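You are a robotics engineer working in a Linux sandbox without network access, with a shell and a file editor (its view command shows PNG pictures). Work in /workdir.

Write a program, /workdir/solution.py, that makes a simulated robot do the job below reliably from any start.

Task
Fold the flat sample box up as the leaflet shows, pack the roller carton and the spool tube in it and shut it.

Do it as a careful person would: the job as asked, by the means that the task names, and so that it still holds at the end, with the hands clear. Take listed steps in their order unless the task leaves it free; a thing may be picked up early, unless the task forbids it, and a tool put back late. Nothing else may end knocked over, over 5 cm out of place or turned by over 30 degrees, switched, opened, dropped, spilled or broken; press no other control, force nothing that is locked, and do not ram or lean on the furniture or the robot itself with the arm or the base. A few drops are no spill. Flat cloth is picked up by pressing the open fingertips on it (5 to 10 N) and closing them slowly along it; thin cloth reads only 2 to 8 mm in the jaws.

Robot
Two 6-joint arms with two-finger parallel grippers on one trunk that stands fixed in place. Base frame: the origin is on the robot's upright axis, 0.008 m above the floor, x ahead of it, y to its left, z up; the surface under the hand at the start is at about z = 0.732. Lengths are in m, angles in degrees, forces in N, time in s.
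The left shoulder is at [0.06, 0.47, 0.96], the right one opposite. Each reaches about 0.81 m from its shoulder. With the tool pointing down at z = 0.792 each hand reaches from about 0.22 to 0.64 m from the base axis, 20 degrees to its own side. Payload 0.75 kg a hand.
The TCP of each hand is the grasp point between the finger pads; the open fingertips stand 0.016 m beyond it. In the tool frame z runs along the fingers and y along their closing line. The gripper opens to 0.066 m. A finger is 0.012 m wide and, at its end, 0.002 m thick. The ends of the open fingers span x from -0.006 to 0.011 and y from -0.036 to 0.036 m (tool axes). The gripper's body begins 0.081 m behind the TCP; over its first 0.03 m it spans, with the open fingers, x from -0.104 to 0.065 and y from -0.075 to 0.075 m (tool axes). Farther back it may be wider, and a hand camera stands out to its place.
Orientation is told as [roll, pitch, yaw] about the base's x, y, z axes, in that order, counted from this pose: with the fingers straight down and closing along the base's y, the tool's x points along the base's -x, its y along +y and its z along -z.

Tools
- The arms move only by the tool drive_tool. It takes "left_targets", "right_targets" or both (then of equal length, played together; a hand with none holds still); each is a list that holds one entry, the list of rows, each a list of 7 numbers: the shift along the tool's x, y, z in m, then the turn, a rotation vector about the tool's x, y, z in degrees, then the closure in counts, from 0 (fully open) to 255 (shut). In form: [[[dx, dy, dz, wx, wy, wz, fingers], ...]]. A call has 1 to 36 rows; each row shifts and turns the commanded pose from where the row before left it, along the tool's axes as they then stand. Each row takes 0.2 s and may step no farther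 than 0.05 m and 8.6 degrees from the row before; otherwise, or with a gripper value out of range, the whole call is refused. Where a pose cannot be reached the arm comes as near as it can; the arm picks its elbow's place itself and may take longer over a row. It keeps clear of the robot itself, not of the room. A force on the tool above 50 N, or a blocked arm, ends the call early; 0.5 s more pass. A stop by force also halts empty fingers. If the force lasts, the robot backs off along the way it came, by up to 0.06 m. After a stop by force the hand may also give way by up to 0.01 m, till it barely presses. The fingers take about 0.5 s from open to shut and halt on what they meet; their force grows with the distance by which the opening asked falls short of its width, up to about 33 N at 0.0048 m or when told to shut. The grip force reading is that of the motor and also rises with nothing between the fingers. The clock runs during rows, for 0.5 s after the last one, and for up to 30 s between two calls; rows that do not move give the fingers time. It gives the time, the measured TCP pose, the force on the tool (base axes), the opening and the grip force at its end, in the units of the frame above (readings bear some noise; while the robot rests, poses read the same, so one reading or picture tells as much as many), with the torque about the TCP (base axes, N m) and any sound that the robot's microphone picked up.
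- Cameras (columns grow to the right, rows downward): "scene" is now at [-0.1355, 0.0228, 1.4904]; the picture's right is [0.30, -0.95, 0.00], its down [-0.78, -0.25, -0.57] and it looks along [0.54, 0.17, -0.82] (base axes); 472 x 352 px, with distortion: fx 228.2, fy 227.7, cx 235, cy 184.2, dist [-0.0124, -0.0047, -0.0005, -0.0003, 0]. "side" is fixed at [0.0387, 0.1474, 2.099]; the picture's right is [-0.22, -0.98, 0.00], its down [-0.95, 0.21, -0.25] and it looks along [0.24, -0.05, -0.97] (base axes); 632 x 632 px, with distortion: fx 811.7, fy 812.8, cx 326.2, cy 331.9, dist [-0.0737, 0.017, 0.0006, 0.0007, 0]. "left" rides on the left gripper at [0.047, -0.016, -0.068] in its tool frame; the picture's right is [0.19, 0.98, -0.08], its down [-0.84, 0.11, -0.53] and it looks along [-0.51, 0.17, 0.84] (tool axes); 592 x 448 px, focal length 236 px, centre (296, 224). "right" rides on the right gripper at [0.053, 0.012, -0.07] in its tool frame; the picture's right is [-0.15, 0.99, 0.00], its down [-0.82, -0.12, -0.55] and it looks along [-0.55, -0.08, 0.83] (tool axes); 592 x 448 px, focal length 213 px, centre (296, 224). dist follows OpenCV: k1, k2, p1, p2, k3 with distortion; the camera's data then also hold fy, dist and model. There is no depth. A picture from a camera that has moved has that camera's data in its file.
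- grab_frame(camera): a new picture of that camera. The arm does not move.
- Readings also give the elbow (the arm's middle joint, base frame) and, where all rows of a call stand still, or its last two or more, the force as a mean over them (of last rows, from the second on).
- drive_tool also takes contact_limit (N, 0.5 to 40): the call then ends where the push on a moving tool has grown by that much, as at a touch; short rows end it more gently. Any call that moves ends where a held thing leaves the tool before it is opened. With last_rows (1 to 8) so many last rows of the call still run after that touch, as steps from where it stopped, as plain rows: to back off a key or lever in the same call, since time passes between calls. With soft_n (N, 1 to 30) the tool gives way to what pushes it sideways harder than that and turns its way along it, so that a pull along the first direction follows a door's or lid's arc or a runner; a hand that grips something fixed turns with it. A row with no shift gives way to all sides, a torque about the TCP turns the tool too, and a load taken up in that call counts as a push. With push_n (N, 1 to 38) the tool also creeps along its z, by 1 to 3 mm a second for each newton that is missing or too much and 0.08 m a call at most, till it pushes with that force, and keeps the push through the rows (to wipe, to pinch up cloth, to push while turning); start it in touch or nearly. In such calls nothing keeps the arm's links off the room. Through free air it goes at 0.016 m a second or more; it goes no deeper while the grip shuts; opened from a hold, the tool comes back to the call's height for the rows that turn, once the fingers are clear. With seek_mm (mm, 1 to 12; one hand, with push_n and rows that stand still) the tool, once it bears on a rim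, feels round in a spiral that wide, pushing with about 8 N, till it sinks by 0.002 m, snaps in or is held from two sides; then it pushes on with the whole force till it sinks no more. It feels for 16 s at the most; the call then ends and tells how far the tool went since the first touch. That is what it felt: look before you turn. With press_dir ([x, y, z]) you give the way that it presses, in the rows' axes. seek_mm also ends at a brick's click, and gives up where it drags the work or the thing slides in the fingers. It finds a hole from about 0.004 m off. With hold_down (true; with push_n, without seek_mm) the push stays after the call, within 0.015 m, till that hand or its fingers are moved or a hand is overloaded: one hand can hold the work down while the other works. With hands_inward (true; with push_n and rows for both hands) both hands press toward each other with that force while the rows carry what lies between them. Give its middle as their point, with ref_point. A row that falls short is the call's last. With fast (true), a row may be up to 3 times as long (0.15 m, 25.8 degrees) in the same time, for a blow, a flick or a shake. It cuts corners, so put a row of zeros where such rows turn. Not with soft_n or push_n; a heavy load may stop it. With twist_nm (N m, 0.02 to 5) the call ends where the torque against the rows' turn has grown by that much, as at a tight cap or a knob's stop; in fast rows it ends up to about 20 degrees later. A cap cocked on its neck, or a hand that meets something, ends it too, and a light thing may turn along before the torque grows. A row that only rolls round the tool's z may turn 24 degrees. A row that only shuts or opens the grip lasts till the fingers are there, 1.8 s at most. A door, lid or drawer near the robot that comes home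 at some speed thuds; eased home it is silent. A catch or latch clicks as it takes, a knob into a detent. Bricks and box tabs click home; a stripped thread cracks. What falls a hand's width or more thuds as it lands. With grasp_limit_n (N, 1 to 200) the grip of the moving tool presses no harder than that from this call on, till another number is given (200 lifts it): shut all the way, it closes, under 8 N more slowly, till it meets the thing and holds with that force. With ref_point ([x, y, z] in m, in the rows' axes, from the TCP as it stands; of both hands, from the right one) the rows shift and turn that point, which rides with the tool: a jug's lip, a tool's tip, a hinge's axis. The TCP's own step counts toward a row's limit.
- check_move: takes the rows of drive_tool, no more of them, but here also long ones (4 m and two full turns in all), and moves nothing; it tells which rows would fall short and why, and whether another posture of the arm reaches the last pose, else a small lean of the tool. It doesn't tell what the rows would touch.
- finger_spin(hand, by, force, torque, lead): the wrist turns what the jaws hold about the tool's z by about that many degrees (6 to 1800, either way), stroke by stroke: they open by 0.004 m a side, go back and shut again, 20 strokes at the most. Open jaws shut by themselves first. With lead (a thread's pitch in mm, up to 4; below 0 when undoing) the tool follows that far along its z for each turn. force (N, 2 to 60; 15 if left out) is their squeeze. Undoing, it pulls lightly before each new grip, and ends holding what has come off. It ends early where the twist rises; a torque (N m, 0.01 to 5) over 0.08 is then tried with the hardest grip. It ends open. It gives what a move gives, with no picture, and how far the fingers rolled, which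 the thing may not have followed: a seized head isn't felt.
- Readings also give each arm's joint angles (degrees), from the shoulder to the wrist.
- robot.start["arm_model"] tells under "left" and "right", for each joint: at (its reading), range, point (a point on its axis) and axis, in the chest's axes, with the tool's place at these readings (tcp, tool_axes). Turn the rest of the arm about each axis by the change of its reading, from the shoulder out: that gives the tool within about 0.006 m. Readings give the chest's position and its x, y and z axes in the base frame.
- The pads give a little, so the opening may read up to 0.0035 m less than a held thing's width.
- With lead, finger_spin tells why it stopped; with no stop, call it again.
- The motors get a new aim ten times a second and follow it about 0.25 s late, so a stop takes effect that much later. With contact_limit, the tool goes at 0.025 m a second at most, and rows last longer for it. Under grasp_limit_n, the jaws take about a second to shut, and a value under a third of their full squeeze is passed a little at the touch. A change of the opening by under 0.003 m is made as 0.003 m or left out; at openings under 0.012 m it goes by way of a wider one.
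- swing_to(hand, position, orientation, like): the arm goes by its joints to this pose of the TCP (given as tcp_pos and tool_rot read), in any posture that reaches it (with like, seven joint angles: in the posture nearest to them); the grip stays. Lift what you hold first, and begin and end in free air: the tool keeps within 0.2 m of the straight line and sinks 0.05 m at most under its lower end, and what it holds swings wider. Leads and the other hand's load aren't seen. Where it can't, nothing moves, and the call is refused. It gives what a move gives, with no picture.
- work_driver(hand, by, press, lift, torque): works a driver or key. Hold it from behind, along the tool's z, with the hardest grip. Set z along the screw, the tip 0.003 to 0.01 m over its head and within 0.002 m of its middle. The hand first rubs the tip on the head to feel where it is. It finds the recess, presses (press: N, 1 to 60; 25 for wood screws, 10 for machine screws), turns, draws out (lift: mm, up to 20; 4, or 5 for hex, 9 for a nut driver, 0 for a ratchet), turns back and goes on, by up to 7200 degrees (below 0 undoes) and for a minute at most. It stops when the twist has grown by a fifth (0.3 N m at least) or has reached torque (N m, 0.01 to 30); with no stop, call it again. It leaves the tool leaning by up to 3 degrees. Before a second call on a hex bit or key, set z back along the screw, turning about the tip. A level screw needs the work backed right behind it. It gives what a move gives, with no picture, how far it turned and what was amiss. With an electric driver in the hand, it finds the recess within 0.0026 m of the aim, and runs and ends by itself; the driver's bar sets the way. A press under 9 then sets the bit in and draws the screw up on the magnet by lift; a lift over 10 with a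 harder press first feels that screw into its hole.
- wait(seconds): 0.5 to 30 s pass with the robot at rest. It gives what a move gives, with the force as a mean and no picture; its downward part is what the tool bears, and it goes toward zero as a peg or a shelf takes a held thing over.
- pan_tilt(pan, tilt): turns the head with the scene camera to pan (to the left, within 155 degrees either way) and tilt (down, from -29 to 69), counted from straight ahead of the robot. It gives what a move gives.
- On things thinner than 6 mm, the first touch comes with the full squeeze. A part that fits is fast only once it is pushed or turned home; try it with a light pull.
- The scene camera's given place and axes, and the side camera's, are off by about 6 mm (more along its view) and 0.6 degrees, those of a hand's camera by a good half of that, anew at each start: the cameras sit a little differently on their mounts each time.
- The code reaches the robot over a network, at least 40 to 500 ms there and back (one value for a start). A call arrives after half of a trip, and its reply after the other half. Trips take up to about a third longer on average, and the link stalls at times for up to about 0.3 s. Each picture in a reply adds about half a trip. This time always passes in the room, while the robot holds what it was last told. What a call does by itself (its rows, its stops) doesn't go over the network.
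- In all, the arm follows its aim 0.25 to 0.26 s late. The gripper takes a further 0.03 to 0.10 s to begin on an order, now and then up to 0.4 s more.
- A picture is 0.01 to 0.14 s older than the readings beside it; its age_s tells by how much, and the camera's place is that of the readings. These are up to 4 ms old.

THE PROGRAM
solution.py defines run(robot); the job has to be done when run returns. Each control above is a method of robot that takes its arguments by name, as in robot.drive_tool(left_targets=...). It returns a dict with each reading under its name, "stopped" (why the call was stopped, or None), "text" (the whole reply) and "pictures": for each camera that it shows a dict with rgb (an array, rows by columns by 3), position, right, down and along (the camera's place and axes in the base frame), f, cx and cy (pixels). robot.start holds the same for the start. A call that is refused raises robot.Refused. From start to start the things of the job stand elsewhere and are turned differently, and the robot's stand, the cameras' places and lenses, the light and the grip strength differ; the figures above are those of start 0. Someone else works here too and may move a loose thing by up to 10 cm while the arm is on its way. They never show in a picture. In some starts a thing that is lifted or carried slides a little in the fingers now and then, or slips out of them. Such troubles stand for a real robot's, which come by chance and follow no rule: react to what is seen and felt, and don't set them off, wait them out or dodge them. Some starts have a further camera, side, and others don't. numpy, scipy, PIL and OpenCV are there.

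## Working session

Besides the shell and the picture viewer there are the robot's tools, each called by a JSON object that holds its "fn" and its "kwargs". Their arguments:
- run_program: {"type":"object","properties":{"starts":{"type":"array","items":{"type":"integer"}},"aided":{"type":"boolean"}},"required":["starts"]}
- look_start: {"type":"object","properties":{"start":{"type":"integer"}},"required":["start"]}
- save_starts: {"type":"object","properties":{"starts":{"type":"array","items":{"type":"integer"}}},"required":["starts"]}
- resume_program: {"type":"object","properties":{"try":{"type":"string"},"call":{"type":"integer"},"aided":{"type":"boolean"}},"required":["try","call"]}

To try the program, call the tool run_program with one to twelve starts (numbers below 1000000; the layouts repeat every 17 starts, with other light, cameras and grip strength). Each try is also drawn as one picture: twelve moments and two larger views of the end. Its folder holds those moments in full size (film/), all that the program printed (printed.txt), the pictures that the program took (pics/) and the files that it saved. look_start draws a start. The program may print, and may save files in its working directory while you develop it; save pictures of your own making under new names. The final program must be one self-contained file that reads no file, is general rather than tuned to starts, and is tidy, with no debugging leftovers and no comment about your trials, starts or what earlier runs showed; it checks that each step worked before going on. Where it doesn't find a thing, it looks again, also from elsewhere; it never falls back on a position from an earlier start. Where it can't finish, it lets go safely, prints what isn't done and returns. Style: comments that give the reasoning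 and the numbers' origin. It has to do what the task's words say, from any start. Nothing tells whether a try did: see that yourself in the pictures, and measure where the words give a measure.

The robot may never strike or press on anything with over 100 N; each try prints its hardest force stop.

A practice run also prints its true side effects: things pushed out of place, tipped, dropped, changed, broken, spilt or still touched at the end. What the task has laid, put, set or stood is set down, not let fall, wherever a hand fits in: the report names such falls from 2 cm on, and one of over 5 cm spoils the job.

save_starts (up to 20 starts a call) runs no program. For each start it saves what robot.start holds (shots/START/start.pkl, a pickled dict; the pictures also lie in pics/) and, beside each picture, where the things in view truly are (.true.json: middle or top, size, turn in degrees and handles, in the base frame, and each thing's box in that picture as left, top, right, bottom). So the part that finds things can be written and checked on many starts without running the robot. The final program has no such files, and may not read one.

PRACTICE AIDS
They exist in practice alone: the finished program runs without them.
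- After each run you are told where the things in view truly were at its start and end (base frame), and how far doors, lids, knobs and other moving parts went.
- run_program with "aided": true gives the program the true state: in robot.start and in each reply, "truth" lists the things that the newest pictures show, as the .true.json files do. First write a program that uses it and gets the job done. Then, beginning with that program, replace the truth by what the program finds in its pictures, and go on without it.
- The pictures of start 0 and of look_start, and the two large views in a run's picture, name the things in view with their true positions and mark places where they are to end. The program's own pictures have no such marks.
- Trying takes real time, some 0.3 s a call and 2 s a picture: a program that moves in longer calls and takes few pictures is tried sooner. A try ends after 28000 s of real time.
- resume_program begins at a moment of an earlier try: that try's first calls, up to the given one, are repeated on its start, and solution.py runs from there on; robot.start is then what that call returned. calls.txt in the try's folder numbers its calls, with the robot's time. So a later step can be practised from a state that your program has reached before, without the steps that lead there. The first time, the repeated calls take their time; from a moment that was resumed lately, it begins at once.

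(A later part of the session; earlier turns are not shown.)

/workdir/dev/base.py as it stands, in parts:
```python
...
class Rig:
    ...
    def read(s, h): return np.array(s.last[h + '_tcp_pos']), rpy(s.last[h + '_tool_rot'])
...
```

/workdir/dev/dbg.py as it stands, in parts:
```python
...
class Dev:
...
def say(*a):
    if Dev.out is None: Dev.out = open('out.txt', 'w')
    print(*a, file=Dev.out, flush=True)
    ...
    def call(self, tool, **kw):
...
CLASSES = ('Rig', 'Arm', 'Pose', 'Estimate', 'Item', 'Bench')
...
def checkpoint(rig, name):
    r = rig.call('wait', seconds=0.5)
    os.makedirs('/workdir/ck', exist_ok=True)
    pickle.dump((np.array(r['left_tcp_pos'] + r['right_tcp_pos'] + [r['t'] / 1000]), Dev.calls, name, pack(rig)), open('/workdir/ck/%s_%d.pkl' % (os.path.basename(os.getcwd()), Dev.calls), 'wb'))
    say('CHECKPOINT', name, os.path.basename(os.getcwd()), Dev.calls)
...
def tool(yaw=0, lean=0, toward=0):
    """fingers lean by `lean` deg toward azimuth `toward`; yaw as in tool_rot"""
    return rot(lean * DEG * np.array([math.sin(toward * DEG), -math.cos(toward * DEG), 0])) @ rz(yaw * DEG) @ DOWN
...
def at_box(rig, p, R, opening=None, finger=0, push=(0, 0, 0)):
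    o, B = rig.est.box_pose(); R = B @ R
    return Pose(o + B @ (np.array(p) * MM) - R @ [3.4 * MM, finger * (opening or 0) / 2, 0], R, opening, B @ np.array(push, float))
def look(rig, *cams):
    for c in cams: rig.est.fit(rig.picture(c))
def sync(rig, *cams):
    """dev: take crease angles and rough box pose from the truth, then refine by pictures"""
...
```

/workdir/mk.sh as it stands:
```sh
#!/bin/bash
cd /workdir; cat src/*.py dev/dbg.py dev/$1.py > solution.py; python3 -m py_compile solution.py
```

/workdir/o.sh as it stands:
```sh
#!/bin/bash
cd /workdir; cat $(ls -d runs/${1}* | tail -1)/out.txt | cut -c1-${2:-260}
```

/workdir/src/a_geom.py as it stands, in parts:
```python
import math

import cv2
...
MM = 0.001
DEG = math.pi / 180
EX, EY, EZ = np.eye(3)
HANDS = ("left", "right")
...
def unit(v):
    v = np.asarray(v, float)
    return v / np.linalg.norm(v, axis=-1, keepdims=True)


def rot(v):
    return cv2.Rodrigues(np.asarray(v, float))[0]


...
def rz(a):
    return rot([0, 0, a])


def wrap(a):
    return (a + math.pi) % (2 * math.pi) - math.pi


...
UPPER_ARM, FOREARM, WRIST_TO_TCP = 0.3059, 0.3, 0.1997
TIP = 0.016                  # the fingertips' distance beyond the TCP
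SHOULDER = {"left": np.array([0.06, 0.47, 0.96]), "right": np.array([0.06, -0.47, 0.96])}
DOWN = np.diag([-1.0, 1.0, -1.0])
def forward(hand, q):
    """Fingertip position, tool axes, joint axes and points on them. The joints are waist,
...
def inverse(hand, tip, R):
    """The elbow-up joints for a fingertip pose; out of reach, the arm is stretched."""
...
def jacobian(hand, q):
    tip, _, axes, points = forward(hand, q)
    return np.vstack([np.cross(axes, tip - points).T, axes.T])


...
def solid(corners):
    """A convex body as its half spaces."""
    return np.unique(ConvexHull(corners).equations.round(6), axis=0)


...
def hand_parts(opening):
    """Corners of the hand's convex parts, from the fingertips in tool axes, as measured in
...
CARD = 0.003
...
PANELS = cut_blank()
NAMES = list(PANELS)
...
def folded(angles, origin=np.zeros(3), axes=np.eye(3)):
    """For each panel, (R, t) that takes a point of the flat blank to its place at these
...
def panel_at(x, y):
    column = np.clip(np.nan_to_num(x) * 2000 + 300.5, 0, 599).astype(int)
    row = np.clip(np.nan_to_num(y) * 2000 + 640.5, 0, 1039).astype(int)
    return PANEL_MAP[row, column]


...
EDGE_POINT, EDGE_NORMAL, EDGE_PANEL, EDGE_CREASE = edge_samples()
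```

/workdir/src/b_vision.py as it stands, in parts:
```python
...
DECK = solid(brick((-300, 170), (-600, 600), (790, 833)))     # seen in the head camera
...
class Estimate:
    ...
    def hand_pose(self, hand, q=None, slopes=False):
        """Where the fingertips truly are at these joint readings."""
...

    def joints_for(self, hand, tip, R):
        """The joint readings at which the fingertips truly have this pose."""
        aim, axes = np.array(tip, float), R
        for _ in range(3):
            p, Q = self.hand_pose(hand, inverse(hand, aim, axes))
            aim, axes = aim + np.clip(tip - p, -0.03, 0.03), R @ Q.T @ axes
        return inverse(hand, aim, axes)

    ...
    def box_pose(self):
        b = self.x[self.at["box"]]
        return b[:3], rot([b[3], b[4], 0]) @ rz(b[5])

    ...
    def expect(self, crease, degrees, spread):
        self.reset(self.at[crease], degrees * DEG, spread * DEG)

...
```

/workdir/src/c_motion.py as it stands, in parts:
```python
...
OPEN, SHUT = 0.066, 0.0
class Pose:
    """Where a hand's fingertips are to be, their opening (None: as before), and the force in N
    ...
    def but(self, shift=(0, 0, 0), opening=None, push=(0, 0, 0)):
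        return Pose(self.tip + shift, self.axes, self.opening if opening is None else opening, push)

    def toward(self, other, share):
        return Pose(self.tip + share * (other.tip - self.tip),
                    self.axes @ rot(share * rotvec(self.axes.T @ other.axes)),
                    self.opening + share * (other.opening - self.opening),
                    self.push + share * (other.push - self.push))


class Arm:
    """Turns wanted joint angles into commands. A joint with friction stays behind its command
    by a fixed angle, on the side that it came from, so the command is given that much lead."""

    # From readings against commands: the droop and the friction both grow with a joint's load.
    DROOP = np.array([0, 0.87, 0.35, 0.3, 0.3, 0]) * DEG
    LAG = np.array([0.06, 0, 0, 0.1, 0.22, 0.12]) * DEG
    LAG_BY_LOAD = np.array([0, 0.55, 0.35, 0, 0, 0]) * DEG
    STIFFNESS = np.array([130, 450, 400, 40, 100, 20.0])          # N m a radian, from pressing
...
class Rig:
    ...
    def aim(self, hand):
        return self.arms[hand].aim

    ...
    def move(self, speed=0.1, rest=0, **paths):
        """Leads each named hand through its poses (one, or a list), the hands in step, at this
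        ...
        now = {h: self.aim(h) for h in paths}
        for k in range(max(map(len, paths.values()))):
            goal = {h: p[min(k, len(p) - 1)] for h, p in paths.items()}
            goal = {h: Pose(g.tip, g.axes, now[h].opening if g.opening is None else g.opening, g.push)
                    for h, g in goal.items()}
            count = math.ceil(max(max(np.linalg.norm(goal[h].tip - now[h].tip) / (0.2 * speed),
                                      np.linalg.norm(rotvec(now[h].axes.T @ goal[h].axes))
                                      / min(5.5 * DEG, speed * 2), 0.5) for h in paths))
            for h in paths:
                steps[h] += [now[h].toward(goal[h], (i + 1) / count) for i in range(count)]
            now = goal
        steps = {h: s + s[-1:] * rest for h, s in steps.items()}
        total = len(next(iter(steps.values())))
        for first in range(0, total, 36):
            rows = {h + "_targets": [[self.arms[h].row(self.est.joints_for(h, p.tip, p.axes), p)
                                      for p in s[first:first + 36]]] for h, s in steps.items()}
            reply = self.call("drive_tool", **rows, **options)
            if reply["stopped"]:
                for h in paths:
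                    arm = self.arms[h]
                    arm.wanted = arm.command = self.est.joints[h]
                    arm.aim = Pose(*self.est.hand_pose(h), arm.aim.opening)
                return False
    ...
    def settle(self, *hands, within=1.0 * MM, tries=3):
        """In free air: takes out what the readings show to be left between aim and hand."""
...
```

View /workdir/v/a.png

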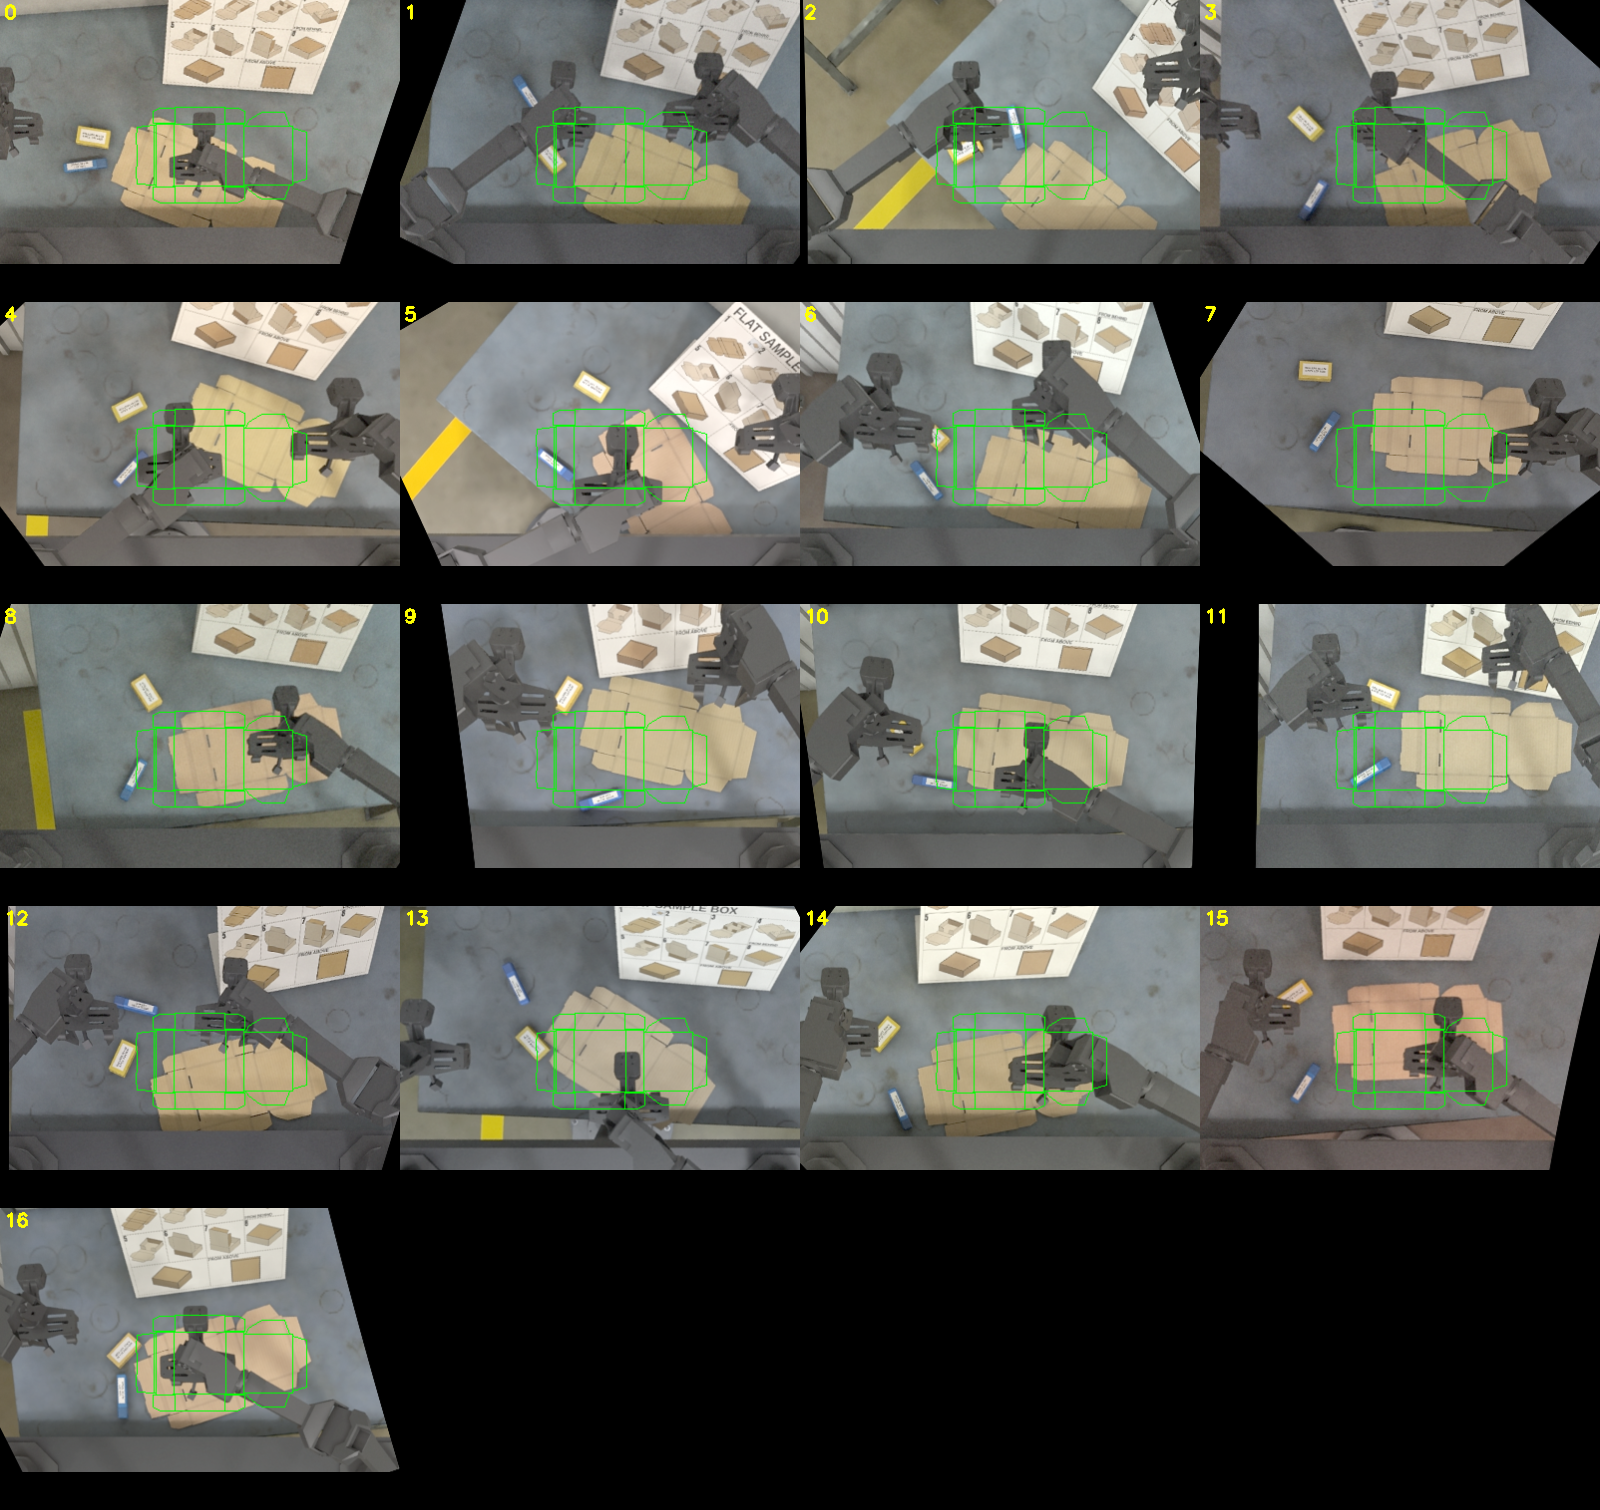

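```bash
cd /workdir
python3 - <<'E'
import re
s=open('/workdir/src/a_geom.py').read()
s=s.replace('''def wrap(a):''','''def aimed(along, closing):
    """Tool axes from the way that the fingers point and the way that they close."""
    x = unit(np.cross(closing, along))
    return np.column_stack([x, np.cross(unit(along), x), unit(along)])


def wrap(a):''')
s=s.replace("import math\n","import functools\nimport itertools\nimport math\n")
open('/workdir/src/a_geom.py','w').write(s)
s=open('/workdir/src/c_motion.py').read()
s=s.replace('''        steps = {h: s + s[-1:] * rest for h, s in steps.items()}
        total = len(next(iter(steps.values())))
        for first in range(0, total, 36):
''','''        return self.drive({h: s + s[-1:] * rest for h, s in steps.items()}, **options)

    def drive(self, steps, **options):
        for first in range(0, max(map(len, steps.values())), 36):
''').replace('''                for h in paths:
                    arm = self.arms[h]''','''                for h in steps:
                    arm = self.arms[h]''')
s=s.replace('''class Arm:''','''def on_panel(frame, point, axes, opening, finger=0):
    """The pose that puts the middle of one finger's end (+1 or -1; 0: midway between the two)
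    at a point of a panel. Point (mm) and tool axes are given as on the flat blank."""
    R, t = frame
    middle = np.array([3.4 * MM, finger * opening / 2, 0])
    return Pose(t + R @ (np.array(point) * MM - axes @ middle), R @ axes, opening)


class Arm:''')
open('/workdir/src/c_motion.py','w').write(s)
E
cat > src/d_plan.py <<'E'


# ---------------------------------------------------------------- keeping clear

def other(hand):
    return HANDS[hand == "left"]


def wires(corners, step=0.02):
    """Points along all edges of a convex body and across its faces."""
    pairs = {tuple(sorted(p)) for s in ConvexHull(corners).simplices for p in itertools.combinations(s, 2)}
    lines = [np.linspace(corners[a], corners[b], 2 + int(np.linalg.norm(corners[a] - corners[b]) / step))
             for a, b in pairs]
    return np.unique(np.vstack(lines).round(5), axis=0)


@functools.lru_cache(None)
def hand_shape(opening_mm):
    """The parts' planes, where each part's planes begin, and points on the hand above its tips."""
    parts = hand_parts(opening_mm * MM)
    planes = [solid(p) for p in parts]
    points = np.vstack([wires(p, 0.03) for p in parts])
    return np.vstack(planes), np.cumsum([0] + [len(p) for p in planes[:-1]]), points[points[:, 2] < -0.01]


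def hand_points(pose):
    return pose.tip + hand_shape(4 * round(pose.opening / (4 * MM)))[2] @ pose.axes.T


def from_hand(pose, points):
    """How far these points are from each part of the hand; the first four are the fingers."""
    planes, firsts, _ = hand_shape(4 * round(pose.opening / (4 * MM)))
    return np.maximum.reduceat(planes[:, :3] @ ((points - pose.tip) @ pose.axes).T + planes[:, 3:], firsts)


def from_solid(planes, points):
    return (points @ planes[:, :3].T + planes[:, 3]).max(1)


def card_samples():
    x, y = np.mgrid[-130:131:13, -295:176:13].reshape(2, -1) * MM
    panel = np.r_[panel_at(x, y), EDGE_PANEL[::3]]
    points = np.r_[np.c_[x, y, 0 * x], EDGE_POINT[::3]]
    return {name: points[panel == i] for i, name in enumerate(NAMES)}


CARD_POINTS = card_samples()


def card_points(frames, names=NAMES):
    return np.vstack([CARD_POINTS[n] @ frames[n][0].T + frames[n][1] for n in names])


class Stuck(Exception):
    """A step that cannot be done, or that has failed."""


class Planner(Rig):
    """Chooses among ways of doing a step the one with the most room all round."""

    def __init__(self, robot):
        super().__init__(robot)
        self.obstacles = {}

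    def bench(self):
        return self.est.box_pose()[0][2] - CARD / 2

    def margins(self, hand, pose, frames, touched, partner):
        """The room left at a pose, in mm or degrees, the cheap checks first."""
        q = self.est.joints_for(hand, pose.tip, pose.axes, 1)
        wrist = pose.tip - (WRIST_TO_TCP + TIP) * pose.axes[:, 2]
        beyond = np.linalg.norm(wrist - SHOULDER[hand]) - UPPER_ARM - FOREARM
        yield "reach", 2 * (81 - q[1] / DEG) if beyond < 0 else -beyond / MM - 10
        # A nearly straight wrist would need fast rolls of the forearm.
        yield "wrist", min(172 - abs(q[3]) / DEG, 172 - abs(q[5]) / DEG, q[4] / DEG - 10, 124 - q[4] / DEG)
        points = hand_points(pose)
        forearm = np.linspace(wrist, forward(hand, q)[3][2], 7)
        yield "bench", 2 * (points[:, 2].min() - self.bench()) / MM
        # The robot halts of itself 20 mm short of its own body.
        yield "deck", 2 * (min(from_solid(DECK, points).min(), from_solid(DECK, forearm).min() - 0.04) / MM - 20)
        for name, planes in self.obstacles.items():
            if name not in touched:
                yield name, min(from_solid(planes, points).min(), from_solid(planes, forearm).min() - 0.045) / MM
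        if partner is not None:
            its_forearm = np.linspace(*forward(other(hand), inverse(other(hand), partner.tip, partner.axes))[3][2:4], 7)
            yield "other hand", min(from_hand(partner, points).min(), from_hand(pose, hand_points(partner)).min(),
                                    from_hand(partner, forearm).min() - 0.04,
                                    from_hand(pose, its_forearm).min() - 0.04) / MM - 15
        gap = from_hand(pose, card_points(frames, [n for n in NAMES if n not in touched])).min()
        if set(touched) & set(NAMES):
            gap = min(gap, from_hand(pose, card_points(frames, set(touched) & set(NAMES)))[4:].min())
        yield "card", 2 * (gap - CARD / 2) / MM

    def risk(self, hand, path, touched=(), partner=None, limit=np.inf):
        """Of a path of (pose, frames): 1 where a margin is used up, 0.1 where 18 are left."""
        joints = np.array([inverse(hand, pose.tip, pose.axes) for pose, _ in path])
        if len(path) > 1 and abs(np.diff(joints, axis=0)).max() > 100 * DEG:
            return np.inf
        worst = {}
        for pose, frames in path[-1:] + path[:-1]:
            for name, margin in self.margins(hand, pose, frames, touched, partner):
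                worst[name] = max(worst.get(name, 0), math.exp(min(-margin / 8, 20)))
                if sum(worst.values()) > limit:
                    return np.inf
        return sum(worst.values())

    def choose(self, what, options, path_of, touched=(), partner=None, dislike=None, limit=2.5):
        """The option, a tuple that begins with the hand, whose path runs the least risk."""
        best = None
        dislike = dislike or (lambda *option: 0)
        for option in sorted(options, key=lambda o: dislike(*o)):
            extra = dislike(*option)
            if extra >= limit:
                break
            cost = extra + self.risk(option[0], path_of(*option), touched, partner, limit - extra)
            if cost < limit:
                best, limit = option, cost
        if best is None:
            raise Stuck("there is no room to " + what)
        return best

    def travel(self, hand, goal, touched=()):
        """Through free air by the joints, over what is in the way or round it."""
        start, frames = self.aim(hand).but(), self.est.frames()
        goal = goal.but(opening=start.opening if goal.opening is None else goal.opening)

        def way(up, back, fineness):
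            stops = [start] + [p.but(up * EZ + back * unit((SHOULDER[hand] - p.tip) * [0.3, 1, 0]))
                               for p in (start, goal) if up or back] + [goal]
            joints = [self.est.joints_for(hand, p.tip, p.axes) for p in stops]
            poses = []
            for a, b, qa, qb in zip(stops, stops[1:], joints, joints[1:]):
                speeds = np.array([jacobian(hand, q) @ (qb - qa) for q in np.linspace(qa, qb, 4)])
                count = 1 + int(fineness * max(np.linalg.norm(speeds[:, :3], axis=1).max() / 0.035,
                                               np.linalg.norm(speeds[:, 3:], axis=1).max() / (6.5 * DEG),
                                               abs(qb - qa).max() / (12 * DEG)))
                poses += [Pose(*self.est.hand_pose(hand, qa + k * (qb - qa)), a.toward(b, k).opening)
                          for k in np.arange(1, count + 1) / count]
            return poses
        _, up, back = self.choose(
            "move the " + hand + " hand", itertools.product([hand], (0, 0.04, 0.09, 0.15), (0, 0.08, 0.16)),
            lambda _, up, back: [(p, frames) for p in way(up, back, 0.7)], touched, self.aim(other(hand)),
            lambda _, up, back: 0.5 * (up + back), 6)
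        self.drive({hand: way(up, back, 1) + [goal] * 2})
E
python3 - <<'E'
s=open('/workdir/src/b_vision.py').read()
s=s.replace('''def joints_for(self, hand, tip, R):''','''def joints_for(self, hand, tip, R, rounds=3):''').replace('''        for _ in range(3):
            p, Q = self.hand_pose''','''        for _ in range(rounds):
            p, Q = self.hand_pose''')
open('/workdir/src/b_vision.py','w').write(s)
E
cat > src/f_fold.py <<'E'


# ---------------------------------------------------------------- folding

FLIPS = (1, -1)          # the two ways round in which a hand can take the same hold
HARD = 200               # the grip limit that lifts the limit
OVERBEND = 130           # a crease keeps a good half of its bend, and goes no farther than 135 degrees


def press(newtons):
    return (0, 0, -newtons)


class Folder(Planner):

    def shape(self, place=None, **degrees):
        """The panels' frames as they are, but for these creases and, if given, the box's pose."""
        angles = {**self.est.angles(), **{c: a * DEG for c, a in degrees.items()}}
        return folded(angles, *(place or self.est.box_pose()))

    def park(self, hand):
        side = 1 if hand == "left" else -1
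        self.travel(hand, Pose([0.33, side * 0.33, self.bench() + 0.22], rz(-side * 20 * DEG) @ DOWN))

    def grip(self, hand, newtons, pose=None):
        """Shuts the fingers and returns their opening once they have come to rest."""
        pose = pose or self.aim(hand)
        self.move(0.03, rest=4, grasp_limit_n=newtons, **{hand: pose.but(opening=SHUT, push=pose.push)})
        for _ in range(6):
            width = self.est.opening[hand]
            self.call("wait", seconds=0.5)
            if self.est.opening[hand] > width - 0.6 * MM:
                break
        return self.est.opening[hand]

    def lever_side(self, side):
        """One stroke at a side. One finger pins the bottom beside the crease, the other squeezes
        the side's cut edge, and the hand tilts inward, so no net force shoves the light blank.
        From about 45 degrees on the edge slides up the finger, which leaves the side gripped by
        its faces and overbent. Returns the hand if so."""
        _, at, out, _ = PANELS[side]
        hinge, angle = np.cross(out, EZ), self.est.angle(side)
        inset = 11 if angle < 28 else 6
        span = (inset + 48.2 * math.cos(angle * DEG)) * MM
        bottom = self.est.frames()["bottom"]

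        def pose(flip, along, lean, tilt, width, height=0):
            axes = rot(tilt * DEG * hinge) @ rot(lean * DEG * out) @ aimed(-EZ, flip * out)
            corner = 5 * abs(math.sin(lean * DEG))
            return on_panel(bottom, at / MM - inset * out + along * hinge + (1.5 + corner + height) * EZ,
                            axes, width, -flip)

        def path(hand, top, *hold):
            return [(pose(*hold, tilt, OPEN if tilt < 0 else span), self.shape(**{side: angle + max(tilt, 0)}))
                    for tilt in (-3, top / 2, top)]
        leans = (0,) if angle < 8 else (0, -15, 15)
        hand, top, *hold = self.choose(
            "lever up a side", itertools.product(HANDS, (42, 34), FLIPS, (-50, -25, 0, 25, 50), leans), path,
            ("bottom", side), dislike=lambda h, top, f, along, lean: (42 - top) / 20 + abs(along) / 500 + abs(lean) / 200
            + 0.2 * (h != self.busy))
        if hand != self.busy:
            self.park(other(hand))
        self.busy = hand
        wide = min(span + 9 * MM, OPEN)
        self.travel(hand, pose(*hold, -3, wide, 18 + 48 * math.sin(angle * DEG)))
        self.look(hand)
        bottom = self.est.frames()["bottom"]
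        down = pose(*hold, -3, wide)
        self.move(0.05, **{hand: [down.but(6 * MM * EZ)]}, rest=1)
        self.settle(hand)
        force = press(22 if angle < 8 else 15)
        self.move(0.02, **{hand: [down, down.but(push=np.multiply(force, 0.5)), down.but(push=force)]})
        width = self.grip(hand, 11 if angle < 28 else 25, pose(*hold, -3, span - 2 * MM).but(push=force))
        self.move(0.05, rest=1, **{hand: [pose(*hold, tilt, max(width - tilt * 0.13 * MM, 2 * MM)).but(opening=SHUT, push=force)
                                          for tilt in np.linspace(-3, top, 5)[1:]]})
        width = self.est.opening[hand]
        gripped = 1 * MM < width < 5 * MM
        if gripped:
            self.call("wait", seconds=5)
        # Bent back a little, the side comes off the finger gently, and the blank stays put.
        back = -15 if gripped else top / 3
        self.move(0.05, **{hand: [pose(*hold, tilt, width).but(opening=SHUT, push=press(f))
                                  for tilt, f in ((top, 8), ((top + back) / 2, 8), (back, 0))]})
        wide = min(width + 20 * MM, OPEN)
        self.move(0.05, rest=1, grasp_limit_n=HARD, **{hand: pose(*hold, back, width, 5).but(opening=wide)})
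        self.move(**{hand: self.aim(hand).but(-0.06 * self.aim(hand).axes[:, 2])})
        return gripped

    def raise_side(self, side):
        for _ in range(7):
            self.lever_side(side)
            self.look(self.busy)
            if self.est.angle(side) > 58:
                return
        raise Stuck("a side does not stay up")
E
cat >> dev/dbg.py <<'E'
if 'Folder' in globals():
    def _look(self, *cams): sync(self, *cams)
    if not hasattr(Folder, 'look'): Folder.look = _look
    Folder.busy = 'left'; Folder.obstacles = {}
    _choose = Planner.choose
    def choose(self, what, options, path_of, touched=(), partner=None, dislike=None, limit=2.5):
        import time; t0 = time.process_time(); options = list(options)
        try: o = _choose(self, what, options, path_of, touched, partner, dislike, limit); bad = None
        except Stuck as e: o = _choose(self, what, options, path_of, touched, partner, dislike, 1e12); bad = e
        m = {}
        for p, f in path_of(*o):
            for n, v in self.margins(o[0], p, f, touched, partner): m[n] = min(m.get(n, 99), v)
        low = {n: round(v) for n, v in m.items() if v < 20}
        if not what.startswith('move the') or min(m.values()) < 5: say('  plan', what, tuple(x if isinstance(x, (str, tuple)) else round(float(x), 3) for x in o), low, '%.1fs' % (time.process_time() - t0))
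        if bad: raise bad
        return o
    Planner.choose = choose
    CLASSES += ('Folder', 'Job')
    _restore = restore
    def restore(robot):
        cls = globals().get('Job', Folder)
        if robot.start['t'] == 0: return cls(robot), None
        rig, at = _restore(robot); rig.__class__ = cls
        return rig, at
E
cat > dev/e7.py <<'E'
def experiment(rig, at):
    rig.park('right')
    rig.raise_side('side+'); checkpoint(rig, 'side+')
    rig.raise_side('side-'); checkpoint(rig, 'sides')
E
./mk.sh e7
```

```text
(no output)
```

{"fn": "resume_program", "kwargs": {"try": "007_start15", "call": 40, "aided": true}}

```text
start 15: the program ran to its end; ended at 98 s after 1 calls; force stops 0; side effects: none; picture: runs/015_start15/film.png
truly, at the start (base frame, m): flat sample box middle [0.48, 0.018, 0.751], turned -177.0 degrees; roller carton middle [0.578, 0.303, 0.759], turned -54.0 degrees; flat sample box inside top [0.48, 0.016, 0.752], turned -177.0 degrees; spool tube middle [0.332, 0.272, 0.76], turned -32.0 degrees; flat sample box right side middle [0.369, 0.012, 0.751], turned to 0.0 degrees (shut 90.0, open 0.0); flat sample box right back ear middle [0.375, -0.086, 0.751], turned to 0.0 degrees (shut 90.0, open 0.0); flat sample box right front ear middle [0.364, 0.112, 0.751], turned to -0.0 degrees (shut 90.0, open 0.0); flat sample box back wall middle [0.485, -0.081, 0.751], turned to -0.0 degrees (shut 90.0, open 0.0); flat sample box right lid wing middle [0.39, -0.182, 0.751], turned to 0.0 degrees (shut 90.0, open 0.0); flat sample box inner wall middle [0.472, 0.17, 0.751], turned to 0.0 degrees (shut 90.0, open 0.0); flat sample box front wall middle [0.475, 0.116, 0.751], turned to -0.0 degrees (shut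 90.0, open 0.0); flat sample box wall top middle [0.473, 0.143, 0.751], turned to -0.0 degrees (shut 90.0, open 0.0); flat sample box lid middle [0.49, -0.173, 0.751], turned to 0.0 degrees (shut 90.0, open 0.0); flat sample box left side middle [0.59, 0.023, 0.751], turned to 0.0 degrees (shut 90.0, open 0.0); flat sample box left back ear middle [0.595, -0.074, 0.751], turned to 0.0 degrees (shut 90.0, open 0.0); flat sample box left front ear middle [0.585, 0.123, 0.751], turned to -0.0 degrees (shut 90.0, open 0.0)
truly, at the end (base frame, m): flat sample box middle [0.395, 0.0, 0.751], turned -178.0 degrees; roller carton middle [0.578, 0.303, 0.759], turned -54.0 degrees; flat sample box inside top [0.396, -0.002, 0.752], turned -178.0 degrees; spool tube middle [0.302, 0.421, 0.76], turned -32.0 degrees; flat sample box lid flap middle [0.406, -0.28, 0.751], turned to 0.0 degrees (shut 90.0, open 0.0); flat sample box right lid wing middle [0.303, -0.198, 0.751], turned to 0.0 degrees (shut 90.0, open 0.0); flat sample box lid middle [0.403, -0.191, 0.751], turned to 0.0 degrees (shut 90.0, open 0.0); flat sample box inner wall middle [0.39, 0.152, 0.751], turned to 0.0 degrees (shut 90.0, open 0.0); flat sample box left lid wing middle [0.503, -0.19, 0.751], turned to 0.0 degrees (shut 90.0, open 0.0); flat sample box wall top middle [0.391, 0.126, 0.751], turned to 0.0 degrees (shut 90.0, open 0.0); flat sample box right back ear middle [0.289, -0.102, 0.751], turned to 0.0 degrees (shut 90.0, open 0.0); flat sample box back wall middle [0.399, -0.098, 0.751], turned to -0.0 degrees (shut 90.0, open 0.0); flat sample box front wall middle [0.392, 0.098, 0.751], turned to 0.0 degrees (shut 90.0, open 0.0); flat sample box right front ear middle [0.281, 0.096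, 0.751], turned to 0.0 degrees (shut 90.0, open 0.0); flat sample box left front ear middle [0.502, 0.104, 0.751], turned to 0.0 degrees (shut 90.0, open 0.0); flat sample box left back ear middle [0.509, -0.094, 0.751], turned to 0.0 degrees (shut 90.0, open 0.0)
truly, parts that move: flat sample box right side turns from 90 (shut) to 0 (open) degrees: 0 at the start, 0 to 0 on the way, 0 at the end; flat sample box right back ear turns from 90 (shut) to 0 (open) degrees: 0 at the start, 0 to 0 on the way, 0 at the end; flat sample box right front ear turns from 90 (shut) to 0 (open) degrees: -0 at the start, -0 to -0 on the way, 0 at the end; flat sample box back wall turns from 90 (shut) to 0 (open) degrees: -0 at the start, -0 to -0 on the way, -0 at the end; flat sample box right lid wing turns from 90 (shut) to 0 (open) degrees: 0 at the start, 0 to 0 on the way, 0 at the end; flat sample box inner wall turns from 90 (shut) to 0 (open) degrees: 0 at the start, 0 to 0 on the way, 0 at the end; flat sample box front wall turns from 90 (shut) to 0 (open) degrees: -0 at the start, -0 to -0 on the way, 0 at the end; flat sample box wall top turns from 90 (shut) to 0 (open) degrees: -0 at the start, -0 to -0 on the way, 0 at the end
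EXC
```

```bash
cd /workdir && ./o.sh | grep -v ' wa t[0-9]*  $'
```

```text
restored 40 clear 0.0003605551275463592
41 dr t98 R b[-75.1 -327.5 217.1] e[-1.0 -1.1 -1.4] F[3.1 1.2 0.6] w65.9 box [395 0 751] 2 t0  
  plan lever up a side ('left', 34.0, -1.0, -50.0, 0.0) {'reach': -16, 'wrist': 0} 0.1s
Traceback (most recent call last):
  File "solution.py", line 1071, in run
    try: experiment(rig, at)
         ~~~~~~~~~~^^^^^^^^^
  File "solution.py", line 1131, in experiment
    rig.raise_side('side+'); checkpoint(rig, 'side+')
    ~~~~~~~~~~~~~~^^^^^^^^^
  File "solution.py", line 980, in raise_side
    self.lever_side(side)
    ~~~~~~~~~~~~~~~^^^^^^
  File "solution.py", line 946, in lever_side
    hand, top, *hold = self.choose(
                       ~~~~~~~~~~~^
  File "solution.py", line 1119, in choose
    if bad: raise bad
            ^^^^^^^^^
  File "solution.py", line 1112, in choose
    try: o = _choose(self, what, options, path_of, touched, partner, dislike, limit); bad = None
             ~~~~~~~^^^^^^^^^^^^^^^^^^^^^^^^^^^^^^^^^^^^^^^^^^^^^^^^^^^^^^^^^^^^^^^^
  File "solution.py", line 864, in choose
    raise Stuck("there is no room to " + what)
<run_path>.Stuck: there is no room to lever up a side
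```

```bash
cd /workdir && python3 - <<'E'
s=open('/workdir/src/f_fold.py').read()
a=s.index('    def lever_side'); 
s=s[:a]+'''    def slide(self, hand, place):
        """Takes the box, which this hand has hold of, along the bench to (x, y, yaw)."""
        i, pose = self.est.at["box"][[0, 1, 5]], self.aim(hand)
        middle, change = self.est.box_pose()[0], place - self.est.x[i]
        self.move(0.06, rest=1, **{hand: [
            Pose(middle + [x, y, 0] + rz(turn) @ (pose.tip - middle), rz(turn) @ pose.axes, pose.opening, pose.push)
            for x, y, turn in np.linspace(change / 4, change, 4)]})
        self.est.x[i] = place

    def lever_side(self, side, then_to):
        """One stroke at a side. One finger pins the bottom beside the crease, the other squeezes
        the side's cut edge, and the hand tilts inward, so no net force shoves the light blank.
        From about 45 degrees on the edge slides up the finger, which leaves the side gripped by
        its faces and overbent."""
        _, at, out, _ = PANELS[side]
        hinge, angle = np.cross(out, EZ), self.est.angle(side)
        inset = 11 if angle < 28 else 6
        span = (inset + 48.2 * math.cos(angle * DEG)) * MM

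        def pose(flip, along, lean, tilt, width, height=0):
            axes = rot(tilt * DEG * hinge) @ rot(lean * DEG * out) @ aimed(-EZ, flip * out)
            height += 1.5 + 5 * abs(math.sin(lean * DEG))
            return on_panel(self.est.frames()["bottom"], at / MM - inset * out + along * hinge + height * EZ,
                            axes, width, -flip)

        def path(hand, top, *hold):
            return [(pose(*hold, tilt, OPEN if tilt < 0 else span), self.shape(**{side: angle + max(tilt, 0)}))
                    for tilt in (-3, top / 2, top)]
        hand, top, *hold = self.choose(
            "lever up a side", itertools.product(HANDS, (42, 34), FLIPS, (-50, -25, 0, 25, 50), (0, -10, 10, -20, 20)),
            path, ("bottom", side), dislike=lambda h, top, f, along, lean: (42 - top) / 30 + abs(along) / 500
            + abs(lean) / (40 if angle < 8 else 200) + 0.2 * (h != self.busy))
        if hand != self.busy:
            self.park(other(hand))
        self.busy = hand
        wide = min(span + 9 * MM, OPEN)
        self.travel(hand, pose(*hold, -3, wide, 18 + 48 * math.sin(angle * DEG)))
        self.look(hand)
        down = pose(*hold, -3, wide)
        self.move(0.05, **{hand: [down.but(6 * MM * EZ)]}, rest=1)
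        self.settle(hand)
        force = press(22 if angle < 8 else 15)
        self.move(0.02, **{hand: [down, down.but(push=np.multiply(force, 0.5)), down.but(push=force)]})
        width = self.grip(hand, 11 if angle < 28 else 25, pose(*hold, -3, span - 2 * MM).but(push=force))
        self.move(0.05, rest=1, **{hand: [pose(*hold, tilt, max(width - tilt * 0.13 * MM, 2 * MM)).but(opening=SHUT, push=force)
                                          for tilt in np.linspace(-3, top, 5)[1:]]})
        width = self.est.opening[hand]
        if 1 * MM < width < 5 * MM:
            self.move(0.05, grasp_limit_n=HARD, **{hand: pose(*hold, top, width).but(opening=SHUT, push=press(2))})
            self.est.x[self.est.at["box"][:3]] -= self.est.box_pose()[1] @ out * (inset - 3) * MM
            self.slide(hand, then_to)
            self.call("wait", seconds=5)
            inset = 3
            self.move(0.05, **{hand: [pose(*hold, tilt, width).but(opening=SHUT) for tilt in (top, 25, 12)]})
            inset = 28
            self.est.expect(side, 70, 8)
        else:
            # Let back a little, the side comes off the finger gently, and the blank stays put.
            self.move(0.05, **{hand: [pose(*hold, tilt, width).but(opening=SHUT, push=press(f))
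                                      for tilt, f in ((top, 8), (25, 8), (12, 0))]})
            self.est.expect(side, 0.62 * (angle + top - 10), 8)
        self.move(0.05, rest=1, grasp_limit_n=HARD, **{hand: pose(*hold, 12, OPEN, 4)})
        self.move(**{hand: self.aim(hand).but(-0.06 * self.aim(hand).axes[:, 2])})

    def raise_side(self, side, then_to):
        for _ in range(7):
            self.lever_side(side, then_to)
            self.look(self.busy)
            if self.est.angle(side) > 58:
                return
        raise Stuck("a side does not stay up")
'''
open('/workdir/src/f_fold.py','w').write(s)
E
cat > dev/e7.py <<'E'
def experiment(rig, at):
    est = rig.est
    if at == 'clear':
        P = at_box(rig, [0, -60, 1.5], tool(90), OPEN)
        rig.move(right=[P.but([0, 0, .05]), P.but([0, 0, .012])])
        rig.move(0.03, right=[P, P.but(push=[0, 0, -10])], rest=1)
        rig.slide('right', np.array([.32, 0.01, 0]))
        rig.move(right=[rig.aim('right').but([0, 0, .01]), rig.aim('right').but([0, 0, .1])]); rig.look('right')
        rig.park('right'); checkpoint(rig, 'ready'); at = 'ready'
    if at == 'ready':
        rig.raise_side('side+', np.array([.385, 0.0, 0])); checkpoint(rig, 'side+'); at = 'side+'
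    rig.raise_side('side-', np.array([.36, 0, 0])); checkpoint(rig, 'sides')
E
./mk.sh e7
```

```text
(no output)
```

{"fn": "resume_program", "kwargs": {"try": "007_start15", "call": 40, "aided": true}}

```text
start 15: the program ran to its end; ended at 268 s after 108 calls; force stops 0; side effects: none; picture: runs/016_start15/film.png
truly, at the start (base frame, m): flat sample box middle [0.48, 0.018, 0.751], turned -177.0 degrees; roller carton middle [0.578, 0.303, 0.759], turned -54.0 degrees; flat sample box inside top [0.48, 0.016, 0.752], turned -177.0 degrees; spool tube middle [0.332, 0.272, 0.76], turned -32.0 degrees; flat sample box right side middle [0.369, 0.012, 0.751], turned to 0.0 degrees (shut 90.0, open 0.0); flat sample box right back ear middle [0.375, -0.086, 0.751], turned to 0.0 degrees (shut 90.0, open 0.0); flat sample box right front ear middle [0.364, 0.112, 0.751], turned to -0.0 degrees (shut 90.0, open 0.0); flat sample box back wall middle [0.485, -0.081, 0.751], turned to -0.0 degrees (shut 90.0, open 0.0); flat sample box right lid wing middle [0.39, -0.182, 0.751], turned to 0.0 degrees (shut 90.0, open 0.0); flat sample box inner wall middle [0.472, 0.17, 0.751], turned to 0.0 degrees (shut 90.0, open 0.0); flat sample box front wall middle [0.475, 0.116, 0.751], turned to -0.0 degrees (shut 90.0, open 0.0); flat sample box wall top middle [0.473, 0.143, 0.751], turned to -0.0 degrees (shut 90.0, open 0.0); flat sample box lid middle [0.49, -0.173, 0.751], turned to 0.0 degrees (shut 90.0, open 0.0); flat sample box left side middle [0.59, 0.023, 0.751], turned to 0.0 degrees (shut 90.0, open 0.0); flat sample box left back ear middle [0.595, -0.074, 0.751], turned to 0.0 degrees (shut 90.0, open 0.0); flat sample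 box left front ear middle [0.585, 0.123, 0.751], turned to -0.0 degrees (shut 90.0, open 0.0)
truly, at the end (base frame, m): flat sample box middle [0.365, -0.001, 0.751], turned -179.0 degrees; roller carton middle [0.578, 0.303, 0.759], turned -54.0 degrees; flat sample box inside top [0.365, -0.003, 0.752], turned -179.0 degrees; spool tube middle [0.302, 0.421, 0.76], turned -32.0 degrees; flat sample box right front ear middle [0.271, 0.097, 0.774], turned to -1.1 degrees (shut 90.0, open 0.0); flat sample box right side middle [0.273, -0.003, 0.774], turned to 76.3 degrees (shut 90.0, open 0.0); flat sample box front wall middle [0.364, 0.097, 0.751], turned to 1.0 degrees (shut 90.0, open 0.0); flat sample box wall top middle [0.364, 0.124, 0.752], turned to -0.0 degrees (shut 90.0, open 0.0); flat sample box inner wall middle [0.363, 0.151, 0.752], turned to 0.0 degrees (shut 90.0, open 0.0); flat sample box right back ear middle [0.275, -0.1, 0.774], turned to 0.0 degrees (shut 90.0, open 0.0); flat sample box left front ear middle [0.456, 0.1, 0.774], turned to 0.0 degrees (shut 90.0, open 0.0); flat sample box left side middle [0.457, 0.0, 0.775], turned to 77.3 degrees (shut 90.0, open 0.0); flat sample box back wall middle [0.367, -0.1, 0.751], turned to -0.4 degrees (shut 90.0, open 0.0); flat sample box left back ear middle [0.459, -0.098, 0.774], turned to 0.0 degrees (shut 90.0, open 0.0); flat sample box lid flap middle [0.369, -0.281, 0.751], turned to 0.2 degrees (shut 90.0, open 0.0); flat sample box right lid wing middle [0.268, -0.197, 0.751], turned to 0.1 degrees (shut 90.0, open 0.0)
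truly, parts that move: flat sample box right side turns from 90 (shut) to 0 (open) degrees: 0 at the start, 0 to 129.9 on the way, 76.3 at the end; flat sample box right back ear turns from 90 (shut) to 0 (open) degrees: 0 at the start, 0 to 0 on the way, 0 at the end; flat sample box right front ear turns from 90 (shut) to 0 (open) degrees: -0 at the start, -1.1 to -0 on the way, -1.1 at the end; flat sample box back wall turns from 90 (shut) to 0 (open) degrees: -0 at the start, -1.2 to -0 on the way, -0.4 at the end; flat sample box right lid wing turns from 90 (shut) to 0 (open) degrees: 0 at the start, 0 to 0.1 on the way, 0.1 at the end; flat sample box inner wall turns from 90 (shut) to 0 (open) degrees: 0 at the start, 0 to 0 on the way, 0 at the end; flat sample box front wall turns from 90 (shut) to 0 (open) degrees: -0 at the start, -0 to 1.5 on the way, 1 at the end; flat sample box wall top turns from 90 (shut) to 0 (open) degrees: -0 at the start, -0 to -0 on the way, -0 at the end
```

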